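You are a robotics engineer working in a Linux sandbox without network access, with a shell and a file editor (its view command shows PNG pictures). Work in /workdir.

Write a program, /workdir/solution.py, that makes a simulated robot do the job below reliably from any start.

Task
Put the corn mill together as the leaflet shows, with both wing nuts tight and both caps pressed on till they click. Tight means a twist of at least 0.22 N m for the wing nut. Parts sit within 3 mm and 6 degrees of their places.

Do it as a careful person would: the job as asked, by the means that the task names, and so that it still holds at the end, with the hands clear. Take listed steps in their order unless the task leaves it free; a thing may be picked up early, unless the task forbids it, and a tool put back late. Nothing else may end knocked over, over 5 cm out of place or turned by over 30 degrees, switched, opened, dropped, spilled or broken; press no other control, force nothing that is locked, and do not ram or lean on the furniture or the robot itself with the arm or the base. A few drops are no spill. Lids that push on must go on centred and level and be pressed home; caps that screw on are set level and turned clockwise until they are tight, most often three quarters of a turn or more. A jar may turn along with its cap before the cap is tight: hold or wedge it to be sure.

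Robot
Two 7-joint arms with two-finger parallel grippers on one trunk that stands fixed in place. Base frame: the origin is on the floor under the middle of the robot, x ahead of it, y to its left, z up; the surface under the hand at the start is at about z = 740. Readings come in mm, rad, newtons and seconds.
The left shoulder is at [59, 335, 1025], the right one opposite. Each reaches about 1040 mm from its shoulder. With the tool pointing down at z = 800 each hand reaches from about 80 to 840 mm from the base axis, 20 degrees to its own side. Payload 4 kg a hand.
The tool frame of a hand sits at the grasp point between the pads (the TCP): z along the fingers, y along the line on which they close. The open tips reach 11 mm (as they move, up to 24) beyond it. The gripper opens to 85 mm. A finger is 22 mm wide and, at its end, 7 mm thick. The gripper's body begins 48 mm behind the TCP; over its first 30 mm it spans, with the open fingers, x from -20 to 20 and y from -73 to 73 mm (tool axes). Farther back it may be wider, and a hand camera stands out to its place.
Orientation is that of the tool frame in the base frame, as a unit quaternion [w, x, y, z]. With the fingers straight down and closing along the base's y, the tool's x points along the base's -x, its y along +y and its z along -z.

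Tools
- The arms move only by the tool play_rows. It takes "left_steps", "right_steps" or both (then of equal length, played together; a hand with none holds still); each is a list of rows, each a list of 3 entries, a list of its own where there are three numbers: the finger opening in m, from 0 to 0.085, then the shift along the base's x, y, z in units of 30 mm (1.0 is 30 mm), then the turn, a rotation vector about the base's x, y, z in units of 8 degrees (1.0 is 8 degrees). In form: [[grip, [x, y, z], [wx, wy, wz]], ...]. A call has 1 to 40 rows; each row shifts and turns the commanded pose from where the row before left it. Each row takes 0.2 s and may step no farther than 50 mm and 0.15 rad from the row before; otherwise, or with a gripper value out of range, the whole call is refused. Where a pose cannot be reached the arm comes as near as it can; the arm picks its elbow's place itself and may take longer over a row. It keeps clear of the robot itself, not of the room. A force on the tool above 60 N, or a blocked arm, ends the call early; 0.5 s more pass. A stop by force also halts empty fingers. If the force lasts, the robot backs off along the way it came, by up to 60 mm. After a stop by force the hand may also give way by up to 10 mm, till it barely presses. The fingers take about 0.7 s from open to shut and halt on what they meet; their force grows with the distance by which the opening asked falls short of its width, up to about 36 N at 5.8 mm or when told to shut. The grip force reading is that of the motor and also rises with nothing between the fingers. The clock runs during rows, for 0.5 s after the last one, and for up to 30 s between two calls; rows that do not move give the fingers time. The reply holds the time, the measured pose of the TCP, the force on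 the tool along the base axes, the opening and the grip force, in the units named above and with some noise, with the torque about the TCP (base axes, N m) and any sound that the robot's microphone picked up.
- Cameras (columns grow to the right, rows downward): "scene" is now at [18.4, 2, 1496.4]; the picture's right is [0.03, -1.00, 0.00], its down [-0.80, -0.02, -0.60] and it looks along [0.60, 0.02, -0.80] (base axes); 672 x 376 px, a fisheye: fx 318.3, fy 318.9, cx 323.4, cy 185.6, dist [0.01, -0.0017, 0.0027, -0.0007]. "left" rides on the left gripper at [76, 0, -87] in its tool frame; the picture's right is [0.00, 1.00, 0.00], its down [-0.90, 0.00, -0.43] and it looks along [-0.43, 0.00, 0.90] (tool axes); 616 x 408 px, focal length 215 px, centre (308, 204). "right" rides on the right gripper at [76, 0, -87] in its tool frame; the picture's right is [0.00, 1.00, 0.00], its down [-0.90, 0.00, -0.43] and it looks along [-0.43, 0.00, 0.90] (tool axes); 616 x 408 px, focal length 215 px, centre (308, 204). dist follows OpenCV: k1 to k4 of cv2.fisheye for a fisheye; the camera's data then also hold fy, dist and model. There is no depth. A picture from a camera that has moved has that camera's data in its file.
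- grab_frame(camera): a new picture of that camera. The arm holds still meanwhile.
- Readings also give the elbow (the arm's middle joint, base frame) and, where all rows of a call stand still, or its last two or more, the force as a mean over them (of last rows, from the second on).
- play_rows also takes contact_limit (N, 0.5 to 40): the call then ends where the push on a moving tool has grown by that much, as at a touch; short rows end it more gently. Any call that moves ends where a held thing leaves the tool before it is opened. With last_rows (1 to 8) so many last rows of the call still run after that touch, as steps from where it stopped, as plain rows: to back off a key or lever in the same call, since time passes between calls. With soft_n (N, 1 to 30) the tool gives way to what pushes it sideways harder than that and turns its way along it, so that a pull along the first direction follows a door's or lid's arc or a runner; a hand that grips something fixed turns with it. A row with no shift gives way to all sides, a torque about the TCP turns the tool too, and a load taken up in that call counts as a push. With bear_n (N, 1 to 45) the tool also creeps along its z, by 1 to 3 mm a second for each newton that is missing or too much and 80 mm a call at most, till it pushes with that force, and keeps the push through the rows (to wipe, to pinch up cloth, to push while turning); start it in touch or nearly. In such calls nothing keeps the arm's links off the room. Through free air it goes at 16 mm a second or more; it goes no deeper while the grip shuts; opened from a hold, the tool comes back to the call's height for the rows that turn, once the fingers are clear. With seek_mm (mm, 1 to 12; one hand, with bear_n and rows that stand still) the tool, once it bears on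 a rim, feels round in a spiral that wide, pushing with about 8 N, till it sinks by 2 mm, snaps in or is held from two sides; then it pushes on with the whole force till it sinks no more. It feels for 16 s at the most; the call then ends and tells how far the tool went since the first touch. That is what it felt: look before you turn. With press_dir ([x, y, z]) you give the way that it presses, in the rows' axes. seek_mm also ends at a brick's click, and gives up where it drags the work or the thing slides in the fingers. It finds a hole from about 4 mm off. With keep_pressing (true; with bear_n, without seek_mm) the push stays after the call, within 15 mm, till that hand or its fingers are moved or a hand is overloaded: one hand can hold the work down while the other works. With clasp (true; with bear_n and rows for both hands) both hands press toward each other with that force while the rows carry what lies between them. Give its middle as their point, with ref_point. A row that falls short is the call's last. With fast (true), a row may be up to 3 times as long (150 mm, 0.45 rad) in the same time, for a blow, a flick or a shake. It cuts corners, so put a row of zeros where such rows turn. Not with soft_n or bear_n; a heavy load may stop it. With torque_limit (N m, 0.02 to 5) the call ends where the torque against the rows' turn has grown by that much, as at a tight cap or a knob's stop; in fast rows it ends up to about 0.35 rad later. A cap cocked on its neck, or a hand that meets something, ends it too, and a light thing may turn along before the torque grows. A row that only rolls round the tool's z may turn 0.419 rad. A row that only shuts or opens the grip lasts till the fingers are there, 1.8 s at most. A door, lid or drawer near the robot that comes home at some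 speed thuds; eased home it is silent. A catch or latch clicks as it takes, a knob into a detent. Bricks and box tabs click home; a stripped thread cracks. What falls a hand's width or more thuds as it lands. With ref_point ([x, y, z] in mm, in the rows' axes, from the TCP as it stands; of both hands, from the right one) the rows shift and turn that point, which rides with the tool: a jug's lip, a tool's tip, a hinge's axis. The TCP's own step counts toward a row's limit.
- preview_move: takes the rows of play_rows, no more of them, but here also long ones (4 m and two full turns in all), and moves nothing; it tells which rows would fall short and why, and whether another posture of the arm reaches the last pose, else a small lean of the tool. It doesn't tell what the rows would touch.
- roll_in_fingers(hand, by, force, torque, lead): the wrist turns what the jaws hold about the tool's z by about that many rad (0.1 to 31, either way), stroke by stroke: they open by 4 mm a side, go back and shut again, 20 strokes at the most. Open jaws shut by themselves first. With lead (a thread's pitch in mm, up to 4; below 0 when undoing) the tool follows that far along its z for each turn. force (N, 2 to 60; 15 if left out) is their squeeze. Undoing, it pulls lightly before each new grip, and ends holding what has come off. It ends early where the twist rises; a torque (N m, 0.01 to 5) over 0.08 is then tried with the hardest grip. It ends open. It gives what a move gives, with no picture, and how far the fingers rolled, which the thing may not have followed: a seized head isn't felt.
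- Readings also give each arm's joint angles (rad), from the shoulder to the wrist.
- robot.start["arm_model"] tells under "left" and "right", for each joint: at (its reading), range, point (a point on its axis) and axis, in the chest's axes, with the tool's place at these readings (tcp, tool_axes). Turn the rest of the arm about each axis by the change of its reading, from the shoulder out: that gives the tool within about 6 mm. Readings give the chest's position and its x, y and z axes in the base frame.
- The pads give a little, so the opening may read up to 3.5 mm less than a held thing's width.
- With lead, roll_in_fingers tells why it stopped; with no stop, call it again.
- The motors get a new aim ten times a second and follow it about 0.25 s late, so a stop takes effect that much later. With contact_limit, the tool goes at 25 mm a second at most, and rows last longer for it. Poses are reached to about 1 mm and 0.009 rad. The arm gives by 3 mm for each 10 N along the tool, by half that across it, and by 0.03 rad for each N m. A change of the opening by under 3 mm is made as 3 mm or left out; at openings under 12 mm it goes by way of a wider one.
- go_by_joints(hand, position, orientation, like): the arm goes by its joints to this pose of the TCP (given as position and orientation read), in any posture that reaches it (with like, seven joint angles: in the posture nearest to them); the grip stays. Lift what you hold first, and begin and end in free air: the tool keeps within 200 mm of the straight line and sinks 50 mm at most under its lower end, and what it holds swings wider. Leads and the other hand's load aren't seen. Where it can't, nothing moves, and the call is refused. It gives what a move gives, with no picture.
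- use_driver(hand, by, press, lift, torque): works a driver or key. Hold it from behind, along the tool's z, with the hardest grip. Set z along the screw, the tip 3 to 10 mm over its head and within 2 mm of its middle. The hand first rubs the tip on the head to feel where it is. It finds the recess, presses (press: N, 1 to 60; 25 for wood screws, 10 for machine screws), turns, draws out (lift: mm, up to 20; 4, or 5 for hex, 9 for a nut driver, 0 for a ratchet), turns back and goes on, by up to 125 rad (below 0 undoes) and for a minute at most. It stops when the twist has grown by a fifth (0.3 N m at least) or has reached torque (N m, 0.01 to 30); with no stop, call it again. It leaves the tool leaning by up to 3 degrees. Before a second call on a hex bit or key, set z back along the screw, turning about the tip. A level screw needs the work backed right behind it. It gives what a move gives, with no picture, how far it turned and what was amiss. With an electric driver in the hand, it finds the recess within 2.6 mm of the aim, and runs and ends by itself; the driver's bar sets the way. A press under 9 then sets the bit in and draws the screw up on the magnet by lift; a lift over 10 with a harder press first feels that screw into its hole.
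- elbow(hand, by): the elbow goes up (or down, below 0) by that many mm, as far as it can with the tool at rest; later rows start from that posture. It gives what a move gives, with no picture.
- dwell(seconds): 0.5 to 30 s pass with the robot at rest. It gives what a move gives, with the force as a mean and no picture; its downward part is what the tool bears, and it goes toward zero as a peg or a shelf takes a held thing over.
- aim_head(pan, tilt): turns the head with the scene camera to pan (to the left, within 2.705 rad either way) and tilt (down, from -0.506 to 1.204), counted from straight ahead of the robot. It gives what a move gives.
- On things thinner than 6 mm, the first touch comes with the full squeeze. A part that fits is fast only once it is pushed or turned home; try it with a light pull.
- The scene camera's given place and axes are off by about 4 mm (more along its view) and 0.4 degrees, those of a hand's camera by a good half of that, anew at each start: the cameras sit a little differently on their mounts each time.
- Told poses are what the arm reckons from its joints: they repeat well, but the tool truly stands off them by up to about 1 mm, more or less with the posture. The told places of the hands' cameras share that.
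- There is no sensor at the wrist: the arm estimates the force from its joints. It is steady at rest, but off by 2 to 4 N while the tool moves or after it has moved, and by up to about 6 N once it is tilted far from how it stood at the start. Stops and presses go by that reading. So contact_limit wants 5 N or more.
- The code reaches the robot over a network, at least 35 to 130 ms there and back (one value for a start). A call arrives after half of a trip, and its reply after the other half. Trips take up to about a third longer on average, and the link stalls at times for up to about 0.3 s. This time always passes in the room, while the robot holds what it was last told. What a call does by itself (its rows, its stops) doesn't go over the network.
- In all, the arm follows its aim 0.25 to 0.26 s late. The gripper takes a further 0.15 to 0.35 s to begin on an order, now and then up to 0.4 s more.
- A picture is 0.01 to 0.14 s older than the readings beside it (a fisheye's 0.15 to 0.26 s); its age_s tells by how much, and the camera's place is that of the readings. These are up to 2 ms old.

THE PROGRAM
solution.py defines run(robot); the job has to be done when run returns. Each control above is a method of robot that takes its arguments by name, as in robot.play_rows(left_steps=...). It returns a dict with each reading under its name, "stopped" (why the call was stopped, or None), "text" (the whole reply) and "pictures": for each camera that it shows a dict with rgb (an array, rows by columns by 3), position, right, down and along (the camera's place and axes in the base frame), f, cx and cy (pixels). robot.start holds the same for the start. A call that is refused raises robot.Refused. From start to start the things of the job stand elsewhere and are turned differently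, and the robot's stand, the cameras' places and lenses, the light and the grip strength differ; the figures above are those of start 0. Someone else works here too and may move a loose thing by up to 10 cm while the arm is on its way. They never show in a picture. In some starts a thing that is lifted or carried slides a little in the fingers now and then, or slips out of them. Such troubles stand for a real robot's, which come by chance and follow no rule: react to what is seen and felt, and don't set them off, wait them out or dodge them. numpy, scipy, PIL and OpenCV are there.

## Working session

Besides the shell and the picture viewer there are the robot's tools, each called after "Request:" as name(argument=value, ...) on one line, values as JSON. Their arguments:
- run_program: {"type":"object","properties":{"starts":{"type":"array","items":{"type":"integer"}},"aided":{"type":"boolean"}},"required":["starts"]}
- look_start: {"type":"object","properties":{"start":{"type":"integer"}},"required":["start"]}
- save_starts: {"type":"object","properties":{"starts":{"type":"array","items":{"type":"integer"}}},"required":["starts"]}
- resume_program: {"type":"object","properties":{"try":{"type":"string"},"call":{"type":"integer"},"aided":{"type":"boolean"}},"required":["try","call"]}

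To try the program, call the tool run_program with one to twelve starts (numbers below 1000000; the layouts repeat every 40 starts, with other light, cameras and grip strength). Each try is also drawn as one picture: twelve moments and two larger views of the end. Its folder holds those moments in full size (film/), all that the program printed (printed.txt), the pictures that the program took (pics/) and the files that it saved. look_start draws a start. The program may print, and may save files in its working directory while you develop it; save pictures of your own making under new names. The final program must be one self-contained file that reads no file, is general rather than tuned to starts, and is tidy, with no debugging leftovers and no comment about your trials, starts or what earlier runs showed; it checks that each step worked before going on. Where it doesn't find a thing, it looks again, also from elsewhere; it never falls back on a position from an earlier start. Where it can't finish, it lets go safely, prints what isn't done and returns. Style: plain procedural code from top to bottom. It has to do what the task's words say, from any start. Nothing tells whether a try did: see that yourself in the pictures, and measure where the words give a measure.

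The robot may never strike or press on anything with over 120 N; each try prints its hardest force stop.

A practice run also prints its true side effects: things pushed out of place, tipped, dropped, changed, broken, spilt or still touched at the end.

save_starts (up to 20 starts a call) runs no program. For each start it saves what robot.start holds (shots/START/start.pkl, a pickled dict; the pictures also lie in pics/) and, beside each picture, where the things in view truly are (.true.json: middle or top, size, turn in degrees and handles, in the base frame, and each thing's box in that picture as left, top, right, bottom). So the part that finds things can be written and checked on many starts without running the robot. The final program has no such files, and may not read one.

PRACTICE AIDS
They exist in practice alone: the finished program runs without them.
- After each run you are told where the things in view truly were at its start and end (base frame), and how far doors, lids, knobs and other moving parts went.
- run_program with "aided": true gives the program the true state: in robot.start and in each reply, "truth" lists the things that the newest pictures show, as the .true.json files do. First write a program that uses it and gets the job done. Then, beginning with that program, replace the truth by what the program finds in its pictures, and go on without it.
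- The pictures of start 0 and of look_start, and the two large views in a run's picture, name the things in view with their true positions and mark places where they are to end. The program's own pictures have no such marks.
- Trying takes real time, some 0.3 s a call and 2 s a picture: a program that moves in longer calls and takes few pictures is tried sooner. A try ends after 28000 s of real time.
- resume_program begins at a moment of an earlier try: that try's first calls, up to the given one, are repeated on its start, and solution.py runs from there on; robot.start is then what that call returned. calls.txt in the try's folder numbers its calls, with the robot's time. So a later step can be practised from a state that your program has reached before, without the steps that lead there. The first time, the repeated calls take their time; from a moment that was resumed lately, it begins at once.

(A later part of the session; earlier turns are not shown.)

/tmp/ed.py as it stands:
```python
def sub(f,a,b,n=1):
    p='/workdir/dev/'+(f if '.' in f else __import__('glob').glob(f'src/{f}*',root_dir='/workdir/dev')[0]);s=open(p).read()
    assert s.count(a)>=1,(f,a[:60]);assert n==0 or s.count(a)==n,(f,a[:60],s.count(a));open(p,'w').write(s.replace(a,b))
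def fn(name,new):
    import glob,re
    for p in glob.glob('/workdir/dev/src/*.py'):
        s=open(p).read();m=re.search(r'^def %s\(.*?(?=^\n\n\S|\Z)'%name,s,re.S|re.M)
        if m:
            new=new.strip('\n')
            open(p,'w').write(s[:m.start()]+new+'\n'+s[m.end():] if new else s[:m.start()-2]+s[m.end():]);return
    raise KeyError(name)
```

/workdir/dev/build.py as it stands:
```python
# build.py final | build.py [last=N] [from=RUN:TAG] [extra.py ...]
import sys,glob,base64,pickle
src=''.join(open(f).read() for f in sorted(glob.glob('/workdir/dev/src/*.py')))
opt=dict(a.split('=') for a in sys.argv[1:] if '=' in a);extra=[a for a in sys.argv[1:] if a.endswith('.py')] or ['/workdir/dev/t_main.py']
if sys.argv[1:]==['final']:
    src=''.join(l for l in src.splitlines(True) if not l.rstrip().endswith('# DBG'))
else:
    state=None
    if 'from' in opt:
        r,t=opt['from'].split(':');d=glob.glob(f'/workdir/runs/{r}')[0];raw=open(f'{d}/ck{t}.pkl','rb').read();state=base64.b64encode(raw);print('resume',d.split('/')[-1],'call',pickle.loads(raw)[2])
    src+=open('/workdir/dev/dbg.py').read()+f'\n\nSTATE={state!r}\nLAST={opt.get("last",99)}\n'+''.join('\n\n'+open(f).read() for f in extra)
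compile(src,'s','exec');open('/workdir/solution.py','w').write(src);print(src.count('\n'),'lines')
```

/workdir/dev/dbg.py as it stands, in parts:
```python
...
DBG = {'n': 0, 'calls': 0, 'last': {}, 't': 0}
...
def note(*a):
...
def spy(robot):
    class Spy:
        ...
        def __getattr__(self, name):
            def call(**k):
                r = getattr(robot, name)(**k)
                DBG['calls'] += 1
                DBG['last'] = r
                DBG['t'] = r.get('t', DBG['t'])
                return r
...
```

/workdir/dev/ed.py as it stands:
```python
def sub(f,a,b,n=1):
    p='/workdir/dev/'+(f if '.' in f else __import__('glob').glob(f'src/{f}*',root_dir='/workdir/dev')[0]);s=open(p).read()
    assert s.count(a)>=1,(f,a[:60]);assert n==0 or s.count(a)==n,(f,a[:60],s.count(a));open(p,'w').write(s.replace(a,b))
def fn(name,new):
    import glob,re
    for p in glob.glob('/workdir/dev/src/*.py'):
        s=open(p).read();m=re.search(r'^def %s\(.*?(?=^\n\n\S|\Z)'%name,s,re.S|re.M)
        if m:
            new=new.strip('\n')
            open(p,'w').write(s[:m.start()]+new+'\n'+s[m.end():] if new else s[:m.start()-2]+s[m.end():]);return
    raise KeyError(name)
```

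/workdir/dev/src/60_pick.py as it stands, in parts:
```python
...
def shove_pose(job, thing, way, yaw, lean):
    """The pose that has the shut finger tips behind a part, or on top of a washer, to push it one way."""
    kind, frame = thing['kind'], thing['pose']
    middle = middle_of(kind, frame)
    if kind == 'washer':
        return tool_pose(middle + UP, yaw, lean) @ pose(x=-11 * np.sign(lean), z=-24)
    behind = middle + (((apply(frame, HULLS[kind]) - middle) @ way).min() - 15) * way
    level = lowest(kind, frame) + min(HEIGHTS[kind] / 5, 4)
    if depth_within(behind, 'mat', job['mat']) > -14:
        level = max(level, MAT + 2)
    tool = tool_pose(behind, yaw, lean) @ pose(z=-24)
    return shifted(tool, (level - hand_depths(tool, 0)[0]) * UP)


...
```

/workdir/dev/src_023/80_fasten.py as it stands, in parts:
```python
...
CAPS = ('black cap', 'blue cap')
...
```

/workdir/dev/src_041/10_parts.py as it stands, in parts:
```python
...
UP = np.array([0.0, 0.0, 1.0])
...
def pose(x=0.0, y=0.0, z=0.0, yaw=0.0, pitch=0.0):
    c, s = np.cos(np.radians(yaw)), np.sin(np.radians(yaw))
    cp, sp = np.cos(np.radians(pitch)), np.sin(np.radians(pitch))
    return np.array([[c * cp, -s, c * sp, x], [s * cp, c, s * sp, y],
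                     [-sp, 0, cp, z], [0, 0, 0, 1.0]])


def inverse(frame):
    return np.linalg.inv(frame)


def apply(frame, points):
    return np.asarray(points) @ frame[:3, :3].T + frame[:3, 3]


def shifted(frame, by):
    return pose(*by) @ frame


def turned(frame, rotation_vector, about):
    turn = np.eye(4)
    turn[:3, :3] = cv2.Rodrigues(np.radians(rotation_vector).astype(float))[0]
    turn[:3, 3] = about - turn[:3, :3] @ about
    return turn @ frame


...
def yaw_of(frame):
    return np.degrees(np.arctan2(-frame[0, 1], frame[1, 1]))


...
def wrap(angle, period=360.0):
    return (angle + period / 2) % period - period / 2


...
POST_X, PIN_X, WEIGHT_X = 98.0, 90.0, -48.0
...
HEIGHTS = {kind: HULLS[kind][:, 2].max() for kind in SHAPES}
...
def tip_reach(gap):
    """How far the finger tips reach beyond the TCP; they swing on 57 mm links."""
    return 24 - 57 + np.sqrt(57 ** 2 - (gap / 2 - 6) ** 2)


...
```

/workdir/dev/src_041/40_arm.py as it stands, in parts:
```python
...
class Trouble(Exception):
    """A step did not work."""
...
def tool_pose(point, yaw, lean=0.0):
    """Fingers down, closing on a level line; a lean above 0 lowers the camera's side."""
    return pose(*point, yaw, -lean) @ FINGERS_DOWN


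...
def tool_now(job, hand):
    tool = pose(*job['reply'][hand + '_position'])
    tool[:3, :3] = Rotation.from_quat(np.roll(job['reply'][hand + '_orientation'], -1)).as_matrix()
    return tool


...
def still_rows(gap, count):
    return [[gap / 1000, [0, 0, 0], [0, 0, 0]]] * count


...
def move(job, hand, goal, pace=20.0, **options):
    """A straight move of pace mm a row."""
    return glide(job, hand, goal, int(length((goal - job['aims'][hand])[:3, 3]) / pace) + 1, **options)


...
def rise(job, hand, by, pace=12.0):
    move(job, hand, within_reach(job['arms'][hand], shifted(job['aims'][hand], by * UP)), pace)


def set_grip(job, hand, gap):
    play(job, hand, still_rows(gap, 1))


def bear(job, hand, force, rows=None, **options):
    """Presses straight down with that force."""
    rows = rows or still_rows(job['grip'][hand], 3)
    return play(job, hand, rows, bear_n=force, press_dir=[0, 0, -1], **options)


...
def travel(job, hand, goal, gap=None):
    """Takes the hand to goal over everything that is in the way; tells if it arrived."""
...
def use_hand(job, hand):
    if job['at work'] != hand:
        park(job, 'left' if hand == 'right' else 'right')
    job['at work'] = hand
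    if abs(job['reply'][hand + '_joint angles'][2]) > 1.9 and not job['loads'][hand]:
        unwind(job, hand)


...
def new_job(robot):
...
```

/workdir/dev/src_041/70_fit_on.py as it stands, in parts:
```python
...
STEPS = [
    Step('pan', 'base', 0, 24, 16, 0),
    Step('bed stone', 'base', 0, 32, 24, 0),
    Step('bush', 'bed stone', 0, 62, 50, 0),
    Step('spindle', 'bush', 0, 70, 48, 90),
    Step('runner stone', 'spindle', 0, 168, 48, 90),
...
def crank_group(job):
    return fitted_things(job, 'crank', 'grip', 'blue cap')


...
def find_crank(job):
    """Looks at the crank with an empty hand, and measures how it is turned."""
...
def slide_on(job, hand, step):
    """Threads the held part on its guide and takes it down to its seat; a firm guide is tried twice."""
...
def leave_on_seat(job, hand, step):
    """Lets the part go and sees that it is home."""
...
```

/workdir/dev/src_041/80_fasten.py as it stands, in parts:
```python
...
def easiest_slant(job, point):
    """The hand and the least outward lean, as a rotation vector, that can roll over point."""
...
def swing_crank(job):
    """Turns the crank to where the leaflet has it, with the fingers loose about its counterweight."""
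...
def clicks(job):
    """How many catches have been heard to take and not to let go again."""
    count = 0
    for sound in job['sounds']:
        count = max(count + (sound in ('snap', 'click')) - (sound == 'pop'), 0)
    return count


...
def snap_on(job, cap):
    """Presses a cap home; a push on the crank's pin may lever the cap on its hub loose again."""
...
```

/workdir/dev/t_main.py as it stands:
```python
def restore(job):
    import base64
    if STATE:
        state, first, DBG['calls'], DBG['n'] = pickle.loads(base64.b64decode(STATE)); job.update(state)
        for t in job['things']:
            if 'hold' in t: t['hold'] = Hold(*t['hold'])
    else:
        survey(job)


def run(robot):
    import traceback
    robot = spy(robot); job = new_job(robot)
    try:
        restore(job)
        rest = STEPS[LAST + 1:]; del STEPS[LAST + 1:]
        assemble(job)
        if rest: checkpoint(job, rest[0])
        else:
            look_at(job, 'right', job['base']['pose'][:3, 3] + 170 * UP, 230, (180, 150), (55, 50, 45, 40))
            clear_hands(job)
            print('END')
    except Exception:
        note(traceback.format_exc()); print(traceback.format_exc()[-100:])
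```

```bash
cd /workdir/dev; python3 - <<'E'
from ed import *
sub('60',"return tool_pose(middle + UP, yaw, lean)","return tool_pose(middle + 5 * way + UP, yaw, lean)")
sub('dbg.py',"                r = getattr(robot, name)(**k)\n","                DBG['made'] = DBG.get('made', 0) + 1\n                assert DBG['made'] < MOST, 'call budget'\n                r = getattr(robot, name)(**k)\n")
sub('build.py','''LAST={opt.get("last",99)}\\n''','''LAST={opt.get("last",99)}\\nMOST={opt.get("most",1500)}\\n''')
E
python3 build.py from=035_start84:11_2 last=11 most=250
```

```text
resume 035_start84 call 354
2794 lines
```

Request:
resume_program(try="035_start84", call=354, aided=true)

```text
start 84: the program ran to its end; ended at 1113 s after 155 calls; force stops 0; side effects: none; picture: runs/042_start84/film.png
truly, at the start (base frame, mm): corn mill base middle [463.0, 149.0, 832.0], turned -87.0 degrees; masa pan middle [477.0, 553.0, 768.0], turned -90.0 degrees; furrowed bed stone middle [467.0, 337.0, 769.0], turned 88.0 degrees; bronze bush middle [349.0, 228.0, 760.0], turned -87.0 degrees; bronze bush middle [351.0, 178.0, 760.0], turned -87.0 degrees; steel spindle middle [522.0, -18.0, 822.0], turned -87.0 degrees; runner stone middle [247.0, 471.0, 769.0], turned -169.0 degrees; feed worm middle [354.0, 123.0, 765.0], turned -87.0 degrees; corn hopper middle [291.0, 331.0, 780.0], turned 60.0 degrees; spacer tube middle [525.0, -78.0, 811.0], turned -87.0 degrees; spacer tube middle [528.0, -133.0, 811.0], turned -87.0 degrees; bridge bar middle [294.0, 120.0, 762.0], turned -87.0 degrees; washer middle [303.0, -60.0, 758.0], turned -87.0 degrees; washer middle [306.0, -109.0, 758.0], turned -87.0 degrees; crank arm middle [446.0, -105.0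, 788.0], turned -87.0 degrees; wooden crank grip middle [591.0, -180.0, 762.0], turned -48.0 degrees
truly, at the end (base frame, mm): corn mill base middle [463.0, 149.0, 832.0], turned -87.0 degrees; masa pan middle [463.0, 148.0, 784.0], turned -120.0 degrees; furrowed bed stone middle [463.0, 149.0, 793.0], turned 1.0 degrees; steel spindle middle [463.0, 150.0, 870.0], turned -86.0 degrees; runner stone middle [463.0, 149.0, 817.0], turned -176.0 degrees; feed worm middle [463.0, 150.0, 852.0], turned -71.0 degrees; corn hopper middle [463.0, 148.0, 852.0], turned 59.0 degrees; spacer tube middle [458.0, 247.0, 827.0], turned -74.0 degrees; spacer tube middle [469.0, 51.0, 827.0], turned -11.0 degrees; bridge bar middle [463.0, 149.0, 893.0], turned -87.0 degrees; washer middle [458.0, 247.0, 899.0], turned 163.0 degrees; washer middle [306.0, -109.0, 758.0], turned -87.0 degrees; crank arm middle [446.0, -105.0, 788.0], turned -87.0 degrees; wooden crank grip middle [591.0, -180.0, 762.0], turned -48.0 degrees; wing nut middle [391.0, -251.0, 760.0], turned -142.0 degrees; black spindle cap middle [271.0, -105.0, 758.0], turned 123.0 degrees
Trying again: the washer slipped out of the fingers.
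Trying again: the washer slipped out of the fingers.
```

```bash
cd /workdir/dev; ./lg | grep -v "bear=6\|askew\|inf None" | cut -c1-150 | head -40; python3 build.py from=035_start90:14 last=14 most=250
```

```text
== step 11 washer call 354 t 0
   seek washer [335.1 -2.1 750. ] [121, 122, 123] (0.9639 <321.5 -29.2 750.0>)
      closer [124, 125, 126] 1.143 <321.3 -29.3 750.0> 1.143 <321.3 -29.3 750.0 yaw 0.0 tilt 0.0>
   plan washer 7.656 (left 16 182.9 0 0 36) <458.7 246.9 898.5 yaw -12.2>
   plan washer 8.209 (left 16 77.89 12 1.442 36) <303.2 -59.9 757.0 yaw 105.0>
    #373 861.9 l like=[-1.0039999999999998, 0.20260058193562172, 0.0, 1.445, 0.157, 1.492, 1.534] posi=[240.1, 695.7, 1100.3] orie=[-0.001, 0.966, -0.
   sight washer [127] 0.63 [0.37] <322.8 -27.6 750.0> [1.51 1.73 0. ]
   sight washer [127, 128] 1.01 [0.32 0.86] <322.0 -27.8 750.0> [-0.77 -0.27 0. ]
   nip 0
    #385 882.6 l  [322.6 -22.9 789.2] yaw 77.9 F [ 1.8 1.7 -0.7] Tz 0.11 gap 0 | STOP2: the held thing left the tool
   left 129 1.42 <322.9 -30.4 750.0>
   nip 0.8
   left 130 1.509 <323.3 -31.0 750.0>
   nip 14.4
   gripped washer 131 14.4 moved [ 0.27 -0.16 0. ] held [10.57 0.11 23.72] 0.61
    #403 913.9 l  [320. -30.6 814.3] yaw 94.4 F [ 0.2 -0.5 1.3] Tz 0.04 gap 0 | STOP4: the held thing left the tool
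TROUBLE the washer slipped out of the fingers 132
== step 11 washer call 405 t 915.5
   seek washer [320.66 -38.25 750. ] [133, 134, 135] (1.291 <315.4 -37.9 750.0>)
      closer [136, 137, 138] 1.159 <315.4 -37.9 750.0> 1.159 <315.4 -37.9 750.0 yaw 0.0 tilt 0.0>
   plan washer 7.656 (left 16 182.9 0 0 36) <458.7 246.9 898.5 yaw -12.2>
   plan washer 8.5 (left 16 92.89 12 1.442 36) <303.2 -59.9 757.0 yaw 90.0>
   sight washer [139] 1.39 [0.81] <315.5 -36.5 750.0> [0.19 1.39 0. ]
   sight washer [139, 140] 1.4 [0.79 0.84] <315.8 -36.5 750.0> [0.3 0.01 0. ]
   nip 0
   left 141 1.52 <317.1 -37.0 750.0>
   nip 14.4
   gripped washer 142 14.4 moved [0.21 0.07 0. ] held [ 9.29 -0.11 24.39] 0.83
    #444 997.3 l  [313.5 -39.2 816.8] yaw 111.0 F [0.4 0.3 1. ] Tz 0.01 gap 0 | STOP4: the held thing left the tool
TROUBLE the washer slipped out of the fingers 143
== step 11 washer call 446 t 998.9
   seek washer [316.21 -45.59 750. ] [144, 145, 146] (1.365 <348.7 -11.2 750.0>)
      closer [147, 148, 149] 1.246 <348.6 -11.0 750.0> 1.246 <348.6 -11.0 750.0 yaw 0.0 tilt 0.0>
   plan washer 7.656 (left 16 182.9 0 0 36) <458.7 246.9 898.5 yaw -12.2>
   plan washer 7.813 (right 16 152.9 12 1.442 36) <303.2 -59.9 757.0 yaw 30.0>
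   sight washer [150] 1.4 [0.81] <348.4 -10.7 750.0> [-0.19 0.34 0. ]
   sight washer [150, 151] 1.15 [0.8 0.54] <348.2 -10.8 750.0> [-0.17 -0.16 0. ]
   nip 0
    #474 1059 r  [343.9 -8.5 793.6] yaw 152.8 F [ 0.7 0. -0.1] Tz 0.06 gap 3.1 | STOP3: the held thing left the tool
   left 152 0.9799 <348.4 -10.8 750.0>
resume 035_start90 call 591
2794 lines
```

Request:
resume_program(try="035_start90", call=591, aided=true)

```text
start 90: the program ran to its end; ended at 1671 s after 134 calls; force stops 0; side effects: none; picture: runs/043_start90/film.png
truly, at the start (base frame, mm): corn mill base middle [572.0, 56.0, 832.0], turned -97.0 degrees; masa pan middle [696.0, 452.0, 768.0], turned -57.0 degrees; furrowed bed stone middle [595.0, 262.0, 769.0], turned 71.0 degrees; bronze bush middle [472.0, 154.0, 760.0], turned -97.0 degrees; bronze bush middle [467.0, 104.0, 760.0], turned -97.0 degrees; steel spindle middle [602.0, -118.0, 822.0], turned -97.0 degrees; runner stone middle [502.0, 424.0, 769.0], turned 1.0 degrees; feed worm middle [460.0, 49.0, 765.0], turned -97.0 degrees; corn hopper middle [451.0, 254.0, 780.0], turned 89.0 degrees; spacer tube middle [595.0, -178.0, 811.0], turned -97.0 degrees; spacer tube middle [589.0, -232.0, 811.0], turned -97.0 degrees; bridge bar middle [401.0, 56.0, 762.0], turned -97.0 degrees; washer middle [380.0, -123.0, 758.0], turned -97.0 degrees; washer middle [374.0, -172.0, 758.0], turned -97.0 degrees; crank arm middle [513.0, -191.0, 788.0], turned -97.0 degrees; wooden crank grip middle [437.0, -286.0, 772.0], turned -143.0 degrees
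truly, at the end (base frame, mm): corn mill base middle [572.0, 56.0, 832.0], turned -97.0 degrees; masa pan middle [573.0, 56.0, 784.0], turned -54.0 degrees; furrowed bed stone middle [572.0, 56.0, 793.0], turned 87.0 degrees; bronze bush middle [572.0, 56.0, 810.0], turned -107.0 degrees; bronze bush middle [571.0, 57.0, 896.0], turned -98.0 degrees; steel spindle middle [572.0, 56.0, 870.0], turned -7.0 degrees; runner stone middle [572.0, 56.0, 817.0], turned -97.0 degrees; feed worm middle [572.0, 56.0, 853.0], turned -97.0 degrees; corn hopper middle [572.0, 56.0, 852.0], turned 86.0 degrees; spacer tube middle [583.0, 154.0, 827.0], turned -98.0 degrees; spacer tube middle [560.0, -40.0, 827.0], turned -98.0 degrees; bridge bar middle [571.0, 57.0, 893.0], turned 83.0 degrees; washer middle [560.0, -41.0, 899.0], turned -51.0 degrees; crank arm middle [513.0, -191.0, 788.0], turned -97.0 degrees; wooden crank grip middle [437.0, -286.0, 772.0], turned -143.0 degrees; wing nut middle [560.0, -41.0, 909.0], turned -51.0 degrees
```

```bash
cd /workdir/dev; ./lg | grep -v "#\|askew\|inf None" | cut -c1-150 | head -40
```

```text
== step 14 wing nut call 591 t 0
   plan wing nut 14.69 (right 37 90 20 0 57) <444.7 212.0 753.5 yaw 90.0 tilt 25.0>
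   plan wing nut 12.44 (right 37 90 0 -1 57) <408.9 76.3 753.5 yaw 75.0 tilt 25.0>
   plan wing nut 11.39 (right 37 90 10 0 57) <533.4 282.3 753.5 yaw 90.0 tilt 25.0>
   plan wing nut 8.419 (right 37 90 0 0 57) <435.5 -64.4 753.5 yaw 15.0 tilt 25.0>
   sight wing nut [186] 0.96 [0.46] <636.0 -310.0 748.1 yaw 76.7 tilt 91.1> [-0.14 0.1 0.05]
   sight wing nut [186, 187] 0.85 [0.44 0.38] <635.7 -309.5 747.9 yaw 76.3 tilt 90.7> [-0.29 0.53 -0.17]
   gripped wing nut 188 37.1 moved [-0.4 -0.64 -0.54] held [-16.57 -0.08 16.24] 0.29
   load 189 slide 2 gain 0.01 
   plan wing nut 4.539 (right 16.8 0 0 0 36.8) <559.5 -40.2 907.2 yaw -21.8>
   sight wing nut [190] 0.98 [0.47] <434.2 -63.4 750.0 yaw 7.0> [-2.42 5. 0. ]
   sight wing nut [190, 191] 1.1 [0.63 0.44] <434.2 -63.0 750.0 yaw -0.2> [0.02 0.47 0. ]
   plan wing nut 4.548 (right 16.8 0 -10 0 36.8) <559.5 -40.2 907.2 yaw -21.8>
   sight wing nut [192] 0.46 [0.31] <434.1 -62.7 750.0 yaw 0.1> [-0.08 0.3 0. ]
   sight wing nut [192, 193] 0.73 [0.31 0.39] <434.4 -62.9 750.0 yaw 0.1> [ 0.35 -0.26 0. ]
   gripped wing nut 194 16.6 moved [0.16 0.23 0. ] held [-5.12 0.14 26.72] 0.34
== step 14h wing nut call 623 t 1417
   load 195 slide -1 gain 0 
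   measured base 195 [0.5 0.29 0. ] <571.6 57.4 750.0 yaw -96.8> 0.54
   post [0.16 0.14] 0.68
   lower 157.2 -> 156.9 [ 0.39 -0.51]
   load 196 slide -0.5 gain 0 
   measured base 197 [ 0.1 -0.18 0. ] <571.9 57.4 750.0 yaw -96.8> 0.47
   post [-0.01 0. ] 0.33
   measured wing nut 197 [ 0.42 -0.26 0. ] <98.2 0.5 157.2 yaw 75.3> 0.56
   home 197 1.163
   nut 198 <560.6 -40.2 906.6 yaw 148.0> 0.51
   nut 199 <560.6 -40.2 906.1 yaw 148.0> 0.5
   nut 200 <560.6 -40.2 905.6 yaw 148.0> 0.48
   nut 201 <560.6 -40.2 905.1 yaw 148.0> 0.48
   nut 202 <560.6 -40.2 904.1 yaw 148.0> 0.5
   nut 203 <560.6 -40.2 903.6 yaw 148.0> 0.47
   nut 204 <560.6 -40.2 902.6 yaw 148.0> 0.5
   nut 205 <560.6 -40.2 902.1 yaw 148.0> 0.47
   nut 206 <560.6 -40.2 901.6 yaw 148.0> 0.46
   nut 207 <560.6 -40.2 901.1 yaw 148.0> 0.44
   nut 208 <560.6 -40.2 901.1 yaw 148.0> 0.43
   nut 209 <560.6 -40.2 899.6 yaw 148.0> 0.39
   nut 210 <560.6 -40.2 899.1 yaw 144.0> 0.34
      twist 0.63 17.3
```

```bash
cd /workdir/dev; ls /workdir/runs | tail -3; ./lg 042_start84 | grep -v "bear=6\|askew\|inf None" | cut -c1-150 | sed -n 41,60p; wc -l src/*; grep -n "def nip" -A18 src/60_pick.py | head -5
```

```text
041_start84
042_start84
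043_start90
   nip 14.4
   gripped washer 153 14.4 moved [ 0.69 0.39 -0. ] held [10.07 0.36 24.15] 0.6
   load 154 slide -0.5 gain 0 
    #486 1077 r cont=9 [297.7 -60. 782.8] yaw -177.2 F [ 0.1 -0.1 1.8] Tz 0.17 gap 14.4 | STOP13: force
   plan washer 7.34 (right 16 -27.11 -10 0 36) <458.7 246.9 898.5 yaw -102.2>
   plan washer 7.656 (left 16 182.9 0 0 36) <458.7 246.9 898.5 yaw -12.2>
   sight washer [155] 0.71 [0.41] <303.6 -59.7 757.0 yaw 30.0> [0.4 0.22 0. ]
   sight washer [155, 156] 0.82 [0.37 0.58] <303.9 -59.4 757.0 yaw 30.0> [0.23 0.38 0. ]
   gripped washer 157 14.8 moved [-0.1 0.34 0. ] held [-4.77 0.3 20.07] 0.41
== step 11h washer call 500 t 1099
   load 158 slide 1.5 gain 0.01 
   measured base 158 [-0.4 -0.5 0. ] <463.0 148.5 750.0 yaw -87.3> 0.72
   post [0.08 0.11] 0.44
   lower 148.5 -> 152.4 [ 0.18 -0.4 ]
   load 159 slide 2 gain 0.01 
   measured base 160 [-0.34 -0.19 0. ] <462.8 148.4 750.0 yaw -87.4> 0.69
   post [-0.12 0.02] 0.44
   measured washer 160 [-0.36 0.12 0. ] <-98.1 -0.4 148.5 yaw -14.7> 0.5
   home 160 0.8731
== step 12 washer call 509 t 1113
   312 src/10_parts.py
   216 src/20_fit.py
   297 src/30_find.py
   127 src/35_stray.py
   357 src/40_arm.py
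   126 src/50_survey.py
    72 src/55_seek.py
   514 src/60_pick.py
   362 src/70_fit_on.py
   174 src/80_fasten.py
   136 src/90_job.py
  2693 total
289:def nip(job, thing, grasp):
290-    """Shuts the pads' low corners on a flat washer, anew if they ride up over it."""
291-    kind, hand = thing['kind'], grasp.hand
292-    for _ in range(5):
293-        for gap in (24, 18.5, 15, 0):
```

```bash
cd /workdir/dev; python3 - <<'E'
from ed import *
sub('60',"for gap in (24, 18.5, 15, 0):","for gap in (24, 18.5, 15, 11.5):")
E
sed -n '/^def swing_plan/,$p' src/80_fasten.py; sed -n '/^def crank_group/,/^def measure_mill/p' src/70_fit_on.py; for r in /workdir/runs/0[23]*; do if grep -q "step 18h" $r/log.txt 2>/dev/null; then echo -n "${r##*/} "; grep "measured crank" $r/log.txt | tail -1 | sed 's/.*</</'; fi; done | tail -24
```

```text
def swing_plan(job, turn):
    """The hand, and its poses, for leading the crank's counterweight through a turn."""
    crank = crank_group(job)[0]
    frame, hold = crank['pose'], Hold(WEIGHT_GAP, 24.5)
    places = [apply(frame @ pose(yaw=part), [WEIGHT_X, 0, 0]) for part in np.linspace(0, turn, int(abs(turn) / 2) + 3)]
    cloud, plans = surroundings(job, crank, frame[:3, 3], frame[2, 3] + hold.low), []
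    for hand, half, skew, lean in itertools.product(SIDES, (0, 180), (0, 20, -20), LEANS):
        grasp = Grasp(hand, hold, yaw_of(frame) + turn / 2 + half + skew, lean, 0, 0)
        tools = [grasp_pose('crank', pose(*place), grasp) for place in places]
        cost = max(pose_cost(job, hand, tool, 25, [WEIGHT_GAP], cloud) for tool in (tools[0], tools[-1]))
        plans.append((cost + (lean / 22) ** 2 + abs(skew) / 5, hand, tools))
    return cheapest(plans)


def swing_crank(job):
    """Turns the crank to where the leaflet has it, with the fingers loose about its counterweight."""
    for _ in range(4):
        find_crank(job)
        frame = crank_group(job)[0]['pose']
        turn = np.clip(wrap(yaw_of(job['base']['pose']) - yaw_of(frame)), -95, 95)
        note('   swing', turn)  # DBG
        if abs(turn) < 3:
            return
        cost, hand, tools = swing_plan(job, turn + 1.5 * np.sign(turn))
        if cost == np.inf:
            return
        use_hand(job, hand)
        if travel(job, hand, shifted(tools[0], 25 * UP), WEIGHT_GAP + 14) and not descend(job, hand, tools[0]):
            set_grip(job, hand, WEIGHT_GAP)
            play(job, hand, rows_along(tools, WEIGHT_GAP), contact_limit=20)
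            set_grip(job, hand, WEIGHT_GAP + 14)
            weight = apply(tool_now(job, hand) @ inverse(tools[0]) @ frame, [WEIGHT_X, 0, 0])
            x, y, _ = apply(inverse(frame), weight) / WEIGHT_X
            carry_along(crank_group(job), frame, turned(frame, np.degrees(np.arctan2(y, x)) * UP, frame[:3, 3]))
        rise(job, hand, 55)


def clicks(job):
    """How many catches have been heard to take and not to let go again."""
    count = 0
    for sound in job['sounds']:
        count = max(count + (sound in ('snap', 'click')) - (sound == 'pop'), 0)
    return count


def press_cap(job, cap, most=45):
    """Presses on a cap with the shut fingers, harder and harder till it clicks; tells the force."""
    top = apply(cap['pose'], (HEIGHTS[cap['kind']] + 2) * UP)
    hand, slant, yaw = easiest_slant(job, top)
    use_hand(job, hand)
    yaw += np.clip(wrap(yaw_of(job['aims'][hand]) - yaw), -90, 90)
    tool = turned(tool_pose(top + tip_reach(0) * UP, yaw), slant, top)
    if not travel(job, hand, shifted(tool, 12 * UP)):
        raise Trouble(f"the hand did not get over the {cap['kind']}")
    set_grip(job, hand, 0.0)
    heard = len(job['sounds'])
    move(job, hand, shifted(tool, -6 * UP), 2, contact_limit=8)
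    for force in range(10, most + 1, 5):
        bear(job, hand, force, still_rows(0, 6))
        note('   pressed', force, (tool_now(job, hand) - tool)[:3, 3])  # DBG
        if {'snap', 'click'} & set(job['sounds'][heard:]):
            break
    rise(job, hand, 25, 3)
    set_grip(job, hand, 60.0)
    return force


def snap_on(job, cap):
    """Presses a cap home; a push on the crank's pin may lever the cap on its hub loose again."""
    caps = fitted_things(job, *CAPS)
    cap['force'] = press_cap(job, cap, 15 if clicks(job) >= len(caps) else 45)
    for other in caps:
        if other is not cap and 'pop' in job['sounds']:
            press_cap(job, other, min(other['force'] + 5, 45))
    if clicks(job) < len(caps):
        raise Trouble(f"the {cap['kind']} does not click")
def crank_group(job):
    return fitted_things(job, 'crank', 'grip', 'blue cap')


def measure_crank(job, views):
    measure_group(job, crank_group(job), views, [0.5, 0.5, 0.3, 0.7, 0.5, 1.5])


def find_crank(job):
    """Looks at the crank with an empty hand, and measures how it is turned."""
    group = crank_group(job)
    views = look_round(job, apply(group[0]['pose'], [26, 0, 25]), 260)
    measure_base(job, views)
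    frame = group[0]['pose']
    level = pose(*job['base']['pose'][:2, 3], frame[2, 3], yaw_of(frame))
    carry_along(group, frame, search(views, 'crank', level, 0, 1, range(-60, 61, 2), known_things(job, *group)))
    measure_crank(job, views)


def measure_mill(job, step, views):
021_start5 <-0.6 0.2 159.8 yaw 0.5 tilt 0.5> 0.39
021_start7 <-0.1 0.5 160.1 yaw -0.0 tilt 0.9> 0.42
023_start19 <-0.5 -0.5 159.5 yaw -0.6 tilt 1.0> 0.49
023_start5 <-0.7 0.1 159.9 yaw 0.5 tilt 1.7> 0.5
023_start6 <-0.7 0.5 159.9 yaw -13.5 tilt 1.1> 0.24
024_start0 <0.3 -0.6 158.9 yaw -0.1 tilt 0.4> 0.5
024_start1 <0.6 0.4 159.6 yaw -0.6 tilt 0.9> 0.46
024_start11 <0.8 0.3 160.2 yaw 1.8 tilt 0.8> 0.51
024_start4 <-1.1 -0.2 159.8 yaw -0.6 tilt 0.4> 0.46
024_start6 <-0.3 -0.2 159.3 yaw 1.8 tilt 1.1> 0.42
024_start7 <-0.5 0.8 159.3 yaw 1.2 tilt 0.7> 0.27
024_start9 <-0.8 0.0 159.5 yaw 0.6 tilt 0.4> 0.48
028_start41 <0.2 0.4 159.8 yaw 0.6 tilt 0.2> 0.5
035_start81 <0.9 -0.2 159.7 yaw 1.6 tilt 1.6> 0.48
035_start83 <0.3 -0.2 159.9 yaw 1.9 tilt 0.9> 0.46
035_start88 <0.9 -0.6 159.4 yaw 0.1 tilt 1.0> 0.49
035_start92 <0.7 0.2 160.1 yaw 0.5 tilt 0.7> 0.48
035_start97 <-0.1 -1.0 159.5 yaw -0.0 tilt 0.3> 0.46
035_start98 <-1.2 0.8 159.7 yaw 1.1 tilt 0.3> 0.47
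```

```bash
cd /workdir/dev; ./lg 035_start81 | awk '/== step 15h/{on=1} on' | grep "== step\|measured crank\|DROP\|TROUBLE\|heard\|swing" | cut -c1-170 | tail -32
```

```text
== step 15h crank call 592 t 1164
    #593 1166 r  [ 470.1 -140.8 981.9] yaw 84.0 F [-2.8 0.8 1.8] Tz 0.34 gap 0 | heard: thud / STOP8: the held thing left the tool
TROUBLE the crank slipped out of the fingers 144
== step 15 crank call 595 t 1168
TROUBLE the crank slipped out of the fingers 154
== step 15 crank call 620 t 1214
== step 15h crank call 643 t 1259
   measured crank 166 [ 0.26 -0.38 0. ] <0.5 -0.3 160.0 yaw 0.4> 0.64
   measured crank 168 [ 0.32 -0.54 0.24] <0.6 -0.1 160.1 yaw 0.6 tilt 0.1> 0.65
   swing -0.6121
== step 16 black cap call 656 t 1279
== step 16h black cap call 666 t 1300
    #681 1322 l bear=20 [504.2 3.3 973.1] yaw 53.3 F [-2.9 1.8 19.4] Tz -0.04 gap 0 | heard: snap
== step 17 grip call 683 t 1326
   measured crank 176 [-0.47 0.59 -0.21] <-0.6 -0.3 160.0 yaw 0.5> 0.54
== step 17h grip call 698 t 1360
   measured crank 181 [-0.24 -0.12 0.05] <-0.4 -0.7 160.0 yaw 0.5> 0.36
   measured crank 183 [-0.14 -1.16 -0.37] <0.4 -0.7 160.1 yaw 0.3 tilt 0.5> 0.26
== step 18 blue cap call 709 t 1378
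   measured crank 185 [-1.15 0.01 -0.77] <-0.3 -0.6 159.8 yaw 0.4 tilt 0.7> 0.46
== step 18h blue cap call 725 t 1415
    #726 1418 r  [ 530.3 -252.5 982. ] yaw 166.6 F [-1.1 -1.5 0.4] Tz -0.01 gap 28.9 | heard: thud
DROP blue cap 2.8 [250.07 42.72 209.33] view 188
TROUBLE the blue cap slipped out of the fingers 189
== step 18 blue cap call 728 t 1420
   measured crank 191 [ 0.74 -0.59 -0.28] <0.4 -0.4 159.7 yaw 0.9 tilt 0.3> 0.52
== step 18h blue cap call 756 t 1473
   measured crank 202 [-1.11 0.31 -0.04] <0.2 -1.1 159.7 yaw 0.6 tilt 0.3> 0.51
   measured crank 204 [0.89 0.18 0.06] <-0.0 -0.9 159.6 yaw 1.0 tilt 0.4> 0.43
    #773 1497 r bear=20 [ 496.9 -89.2 1009.3] yaw 157.7 F [-1.8 -7.3 19.2] Tz 0.1 gap 0 | heard: snap
   measured crank 206 [ 0.27 -3.01 -2.54] <0.9 -0.2 159.7 yaw 1.6 tilt 1.6> 0.48
   swing -1.568
```

```bash
cd /workdir/dev; cat > t_x.py <<'E'
def tell(job, tag):
    find_crank(job)
    note('TRUE', tag, [(t['name'][:6], t['centre'], t['tilt']) for t in DBG['last']['truth'] if 'crank' in t['name'] or 'cap' in t['name'] or 'spindle' in t['name']], 'pin', (inverse(job['base']['pose']) @ crank_group(job)[0]['pose'] @ pose(x=90))[:3, 3])


def run(robot):
    import traceback
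    robot = spy(robot); job = new_job(robot); restore(job)
    try:
        step = STEPS[18]; hand = job['at work']; thing = job['loads'][hand]
        slide_on(job, hand, step); leave_on_seat(job, hand, step); job['placed'].append(thing)
        snap_on(job, thing)
        tell(job, 'snapped')
        for x, h, force in ((90, 80, 35), (-48, 35, 4), (-48, 35, 8), (-48, 35, 14), (-48, 35, 22)):
            top = apply(crank_group(job)[0]['pose'], [x, 0, h])
            hand, slant, yaw = easiest_slant(job, top)
            use_hand(job, hand)
            tool = turned(tool_pose(top + tip_reach(0) * UP, yaw), slant, top)
            travel(job, hand, shifted(tool, 12 * UP), 0.0)
            move(job, hand, shifted(tool, 1 * UP), 4)
            bear(job, hand, force, still_rows(0, 8))
            rise(job, hand, 25, 3)
            tell(job, (x, force))
    except Exception:
        note(traceback.format_exc())
E
sed -n '/^def easiest_slant/,/^def roll/p' src/80_fasten.py; python3 build.py from=035_start81:18h_2 t_main.py t_x.py
```

```text
def easiest_slant(job, point):
    """The hand and the least outward lean, as a rotation vector, that can roll over point."""
    for lean, hand in itertools.product(range(0, 22, 2), hands_in_turn(job)):
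        arm = job['arms'][hand]
        outward = unit((point - arm['shoulder']) * [1, 1, 0])
        slant = lean * np.cross(outward, UP)
        yaw = np.degrees(np.arctan2(outward[1], outward[0])) + 180
        if strain(arm, turned(tool_pose(point + 25 * UP, yaw), slant, point)) < 1.5:
            return hand, slant, yaw
    raise Trouble('no hand reaches over the mill')


def roll(job, hand, by, sink=0.0, **options):
resume 035_start81 call 756
2821 lines
```

Request:
resume_program(try="035_start81", call=756, aided=true)

```text
start 81: the program ran to its end; ended at 1604 s after 71 calls; force stops 0; side effects: none; picture: runs/044_start81/film.png
truly, at the start (base frame, mm): corn mill base middle [504.0, 5.0, 832.0], turned -96.0 degrees; masa pan middle [535.0, 395.0, 768.0], turned 77.0 degrees; furrowed bed stone middle [559.0, 210.0, 769.0], turned -60.0 degrees; bronze bush middle [403.0, 100.0, 760.0], turned -96.0 degrees; bronze bush middle [398.0, 51.0, 760.0], turned -96.0 degrees; steel spindle middle [536.0, -170.0, 822.0], turned -96.0 degrees; runner stone middle [366.0, 332.0, 769.0], turned 81.0 degrees; feed worm middle [392.0, -4.0, 765.0], turned -96.0 degrees; corn hopper middle [404.0, 206.0, 780.0], turned -96.0 degrees; spacer tube middle [530.0, -229.0, 811.0], turned -96.0 degrees; spacer tube middle [525.0, -284.0, 811.0], turned -96.0 degrees; bridge bar middle [333.0, 2.0, 762.0], turned -96.0 degrees; washer middle [314.0, -177.0, 758.0], turned -96.0 degrees; washer middle [309.0, -227.0, 758.0], turned -96.0 degrees; crank arm middle [448.0, -244.0, 788.0], turned -96.0 degrees; wooden crank grip middle [321.0, -336.0, 772.0], turned 177.0 degrees
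truly, at the end (base frame, mm): corn mill base middle [504.0, 4.0, 832.0], turned -96.0 degrees; masa pan middle [505.0, 4.0, 784.0], turned 79.0 degrees; furrowed bed stone middle [504.0, 4.0, 793.0], turned -3.0 degrees; bronze bush middle [504.0, 5.0, 810.0], turned -97.0 degrees; bronze bush middle [504.0, 5.0, 896.0], turned -95.0 degrees; steel spindle middle [504.0, 4.0, 870.0], turned -95.0 degrees; runner stone middle [503.0, 5.0, 817.0], turned 175.0 degrees; feed worm middle [504.0, 4.0, 852.0], turned -110.0 degrees; corn hopper middle [503.0, 6.0, 852.0], turned -128.0 degrees; spacer tube middle [514.0, 102.0, 827.0], turned -82.0 degrees; spacer tube middle [494.0, -93.0, 827.0], turned -97.0 degrees; bridge bar middle [503.0, 5.0, 893.0], turned -96.0 degrees; washer middle [514.0, 102.0, 899.0], turned -81.0 degrees; washer middle [494.0, -93.0, 899.0], turned -84.0 degrees; crank arm middle [502.0, -13.0, 948.0], turned -95.0 degrees; wooden crank grip middle [495.0, -86.0, 954.0], turned -169.0 degrees
```

```bash
cd /workdir/dev; ./lg | grep "TRUE\|heard\|rror" | cut -c1-330 | head -40; grep TRUE /workdir/runs/044*/log.txt | sed 's/.*pin/pin/'
```

```text
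    #772 1495 r bear=15 [ 496.6 -87.3 1009.3] yaw 158.0 F [ 0.6 -3.5 13.7] Tz 0.11 gap 0 | heard: pop
    #773 1497 r bear=20 [ 497. -88. 1008.7] yaw 158.0 F [-0.5 -6. 20.6] Tz 0.16 gap 0 | heard: snap
    #781 1512 r bear=20 [504.9 5.1 972.3] yaw 158.4 F [-1.4 -0.6 20.1] Tz 0.08 gap 0 | heard: snap
TRUE snapped [('steel ', [503.0, 5.0, 870.0], 0), ('crank ', [502.0, -13.0, 948.0], 0), ('wooden', [495.0, -85.0, 954.0], 0)] pin [ 89.96 1.65 159.47]
    #790 1528 r bear=35 [ 498.4 -88.8 1008.6] yaw -150.3 F [-2.2 -7.5 34.8] Tz 0.02 gap 0 | heard: pop
TRUE (90 35) [('steel ', [503.0, 5.0, 870.0], 0), ('crank ', [501.0, -13.0, 948.0], 0), ('wooden', [495.0, -85.0, 953.0], 0)] pin [ 90.02 1.35 159.09]
TRUE (-48 4) [('steel ', [504.0, 5.0, 870.0], 0), ('crank ', [502.0, -13.0, 948.0], 0), ('wooden', [495.0, -85.0, 953.0], 0)] pin [ 89.86 1.87 159.61]
TRUE (-48 8) [('steel ', [504.0, 5.0, 870.0], 0), ('crank ', [502.0, -12.0, 948.0], 0), ('wooden', [495.0, -84.0, 954.0], 0)] pin [ 89.83 1.85 160.02]
TRUE (-48 14) [('steel ', [504.0, 5.0, 870.0], 0), ('crank ', [502.0, -13.0, 948.0], 0), ('wooden', [495.0, -85.0, 954.0], 0)] pin [ 90.19 1.61 159.61]
TRUE (-48 22) [('steel ', [504.0, 4.0, 870.0], 0), ('crank ', [502.0, -13.0, 948.0], 0), ('wooden', [495.0, -86.0, 954.0], 0)] pin [ 90.85 1.88 159.9 ]
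pin [ 89.96 1.65 159.47]
pin [ 90.02 1.35 159.09]
pin [ 89.86 1.87 159.61]
pin [ 89.83 1.85 160.02]
pin [ 90.19 1.61 159.61]
pin [ 90.85 1.88 159.9 ]
```

```bash
cd /workdir/dev; grep -n "Step('crank'\|Step('grip'\|Step('blue" src/*.py; python3 - <<'E'
from ed import *
fn('press_cap','''
def press_on(job, top, most):
    """Presses on a point with the shut fingers, harder and harder till something clicks; tells the force."""
    hand, slant, yaw = easiest_slant(job, top)
    use_hand(job, hand)
    yaw += np.clip(wrap(yaw_of(job['aims'][hand]) - yaw), -90, 90)
    tool = turned(tool_pose(top + (tip_reach(0) + 2) * UP, yaw), slant, top)
    if not travel(job, hand, shifted(tool, 12 * UP)):
        raise Trouble('the hand did not get over the crank')
    set_grip(job, hand, 0.0)
    heard = len(job['sounds'])
    move(job, hand, shifted(tool, -6 * UP), 2, contact_limit=8)
    for force in range(10, most + 1, 5):
        bear(job, hand, force, still_rows(0, 6))
        note('   pressed', force, (tool_now(job, hand) - tool)[:3, 3])  # DBG
        if {'snap', 'click'} & set(job['sounds'][heard:]):
            break
    rise(job, hand, 25, 3)
    set_grip(job, hand, 60.0)
    return force


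def press_cap(job, cap, most):
    return press_on(job, apply(cap['pose'], HEIGHTS[cap['kind']] * UP), most)
''')
open('src/80_fasten.py','a').write('''

def level_crank(job):
    """Presses lightly on the counterweight if the push on its pin has left the crank drooping."""
    for force in (10, 15):
        crank = crank_group(job)[0]
        if apply(crank['pose'], [PIN_X, 0, 0])[2] < crank['seat'][2, 3] - 1.8:
            press_on(job, apply(crank['pose'], [WEIGHT_X, 0, 34]), force)
            swing_crank(job)
    if clicks(job) < len(CAPS):
        raise Trouble('a cap has come loose again')
''')
sub('90',"""        swing_crank(job)
    job['done']""","""        swing_crank(job)
    if step.kind == 'blue cap':
        level_crank(job)
    job['done']""")
E
cp -r src src_045; python3 build.py; du -sh /workdir/runs; df -h /workdir | tail -1
```

```text
src/70_fit_on.py:24:    Step('crank', 'spindle', 0, 192, 160, 90),
src/70_fit_on.py:26:    Step('grip', 'crank', PIN_X, 236, 182, 0),
src/70_fit_on.py:27:    Step('blue cap', 'crank', PIN_X, 236, 226, 0),
2810 lines
9.9G	/workdir/runs
/dev/vda        252G   12G   70G  14% /
```

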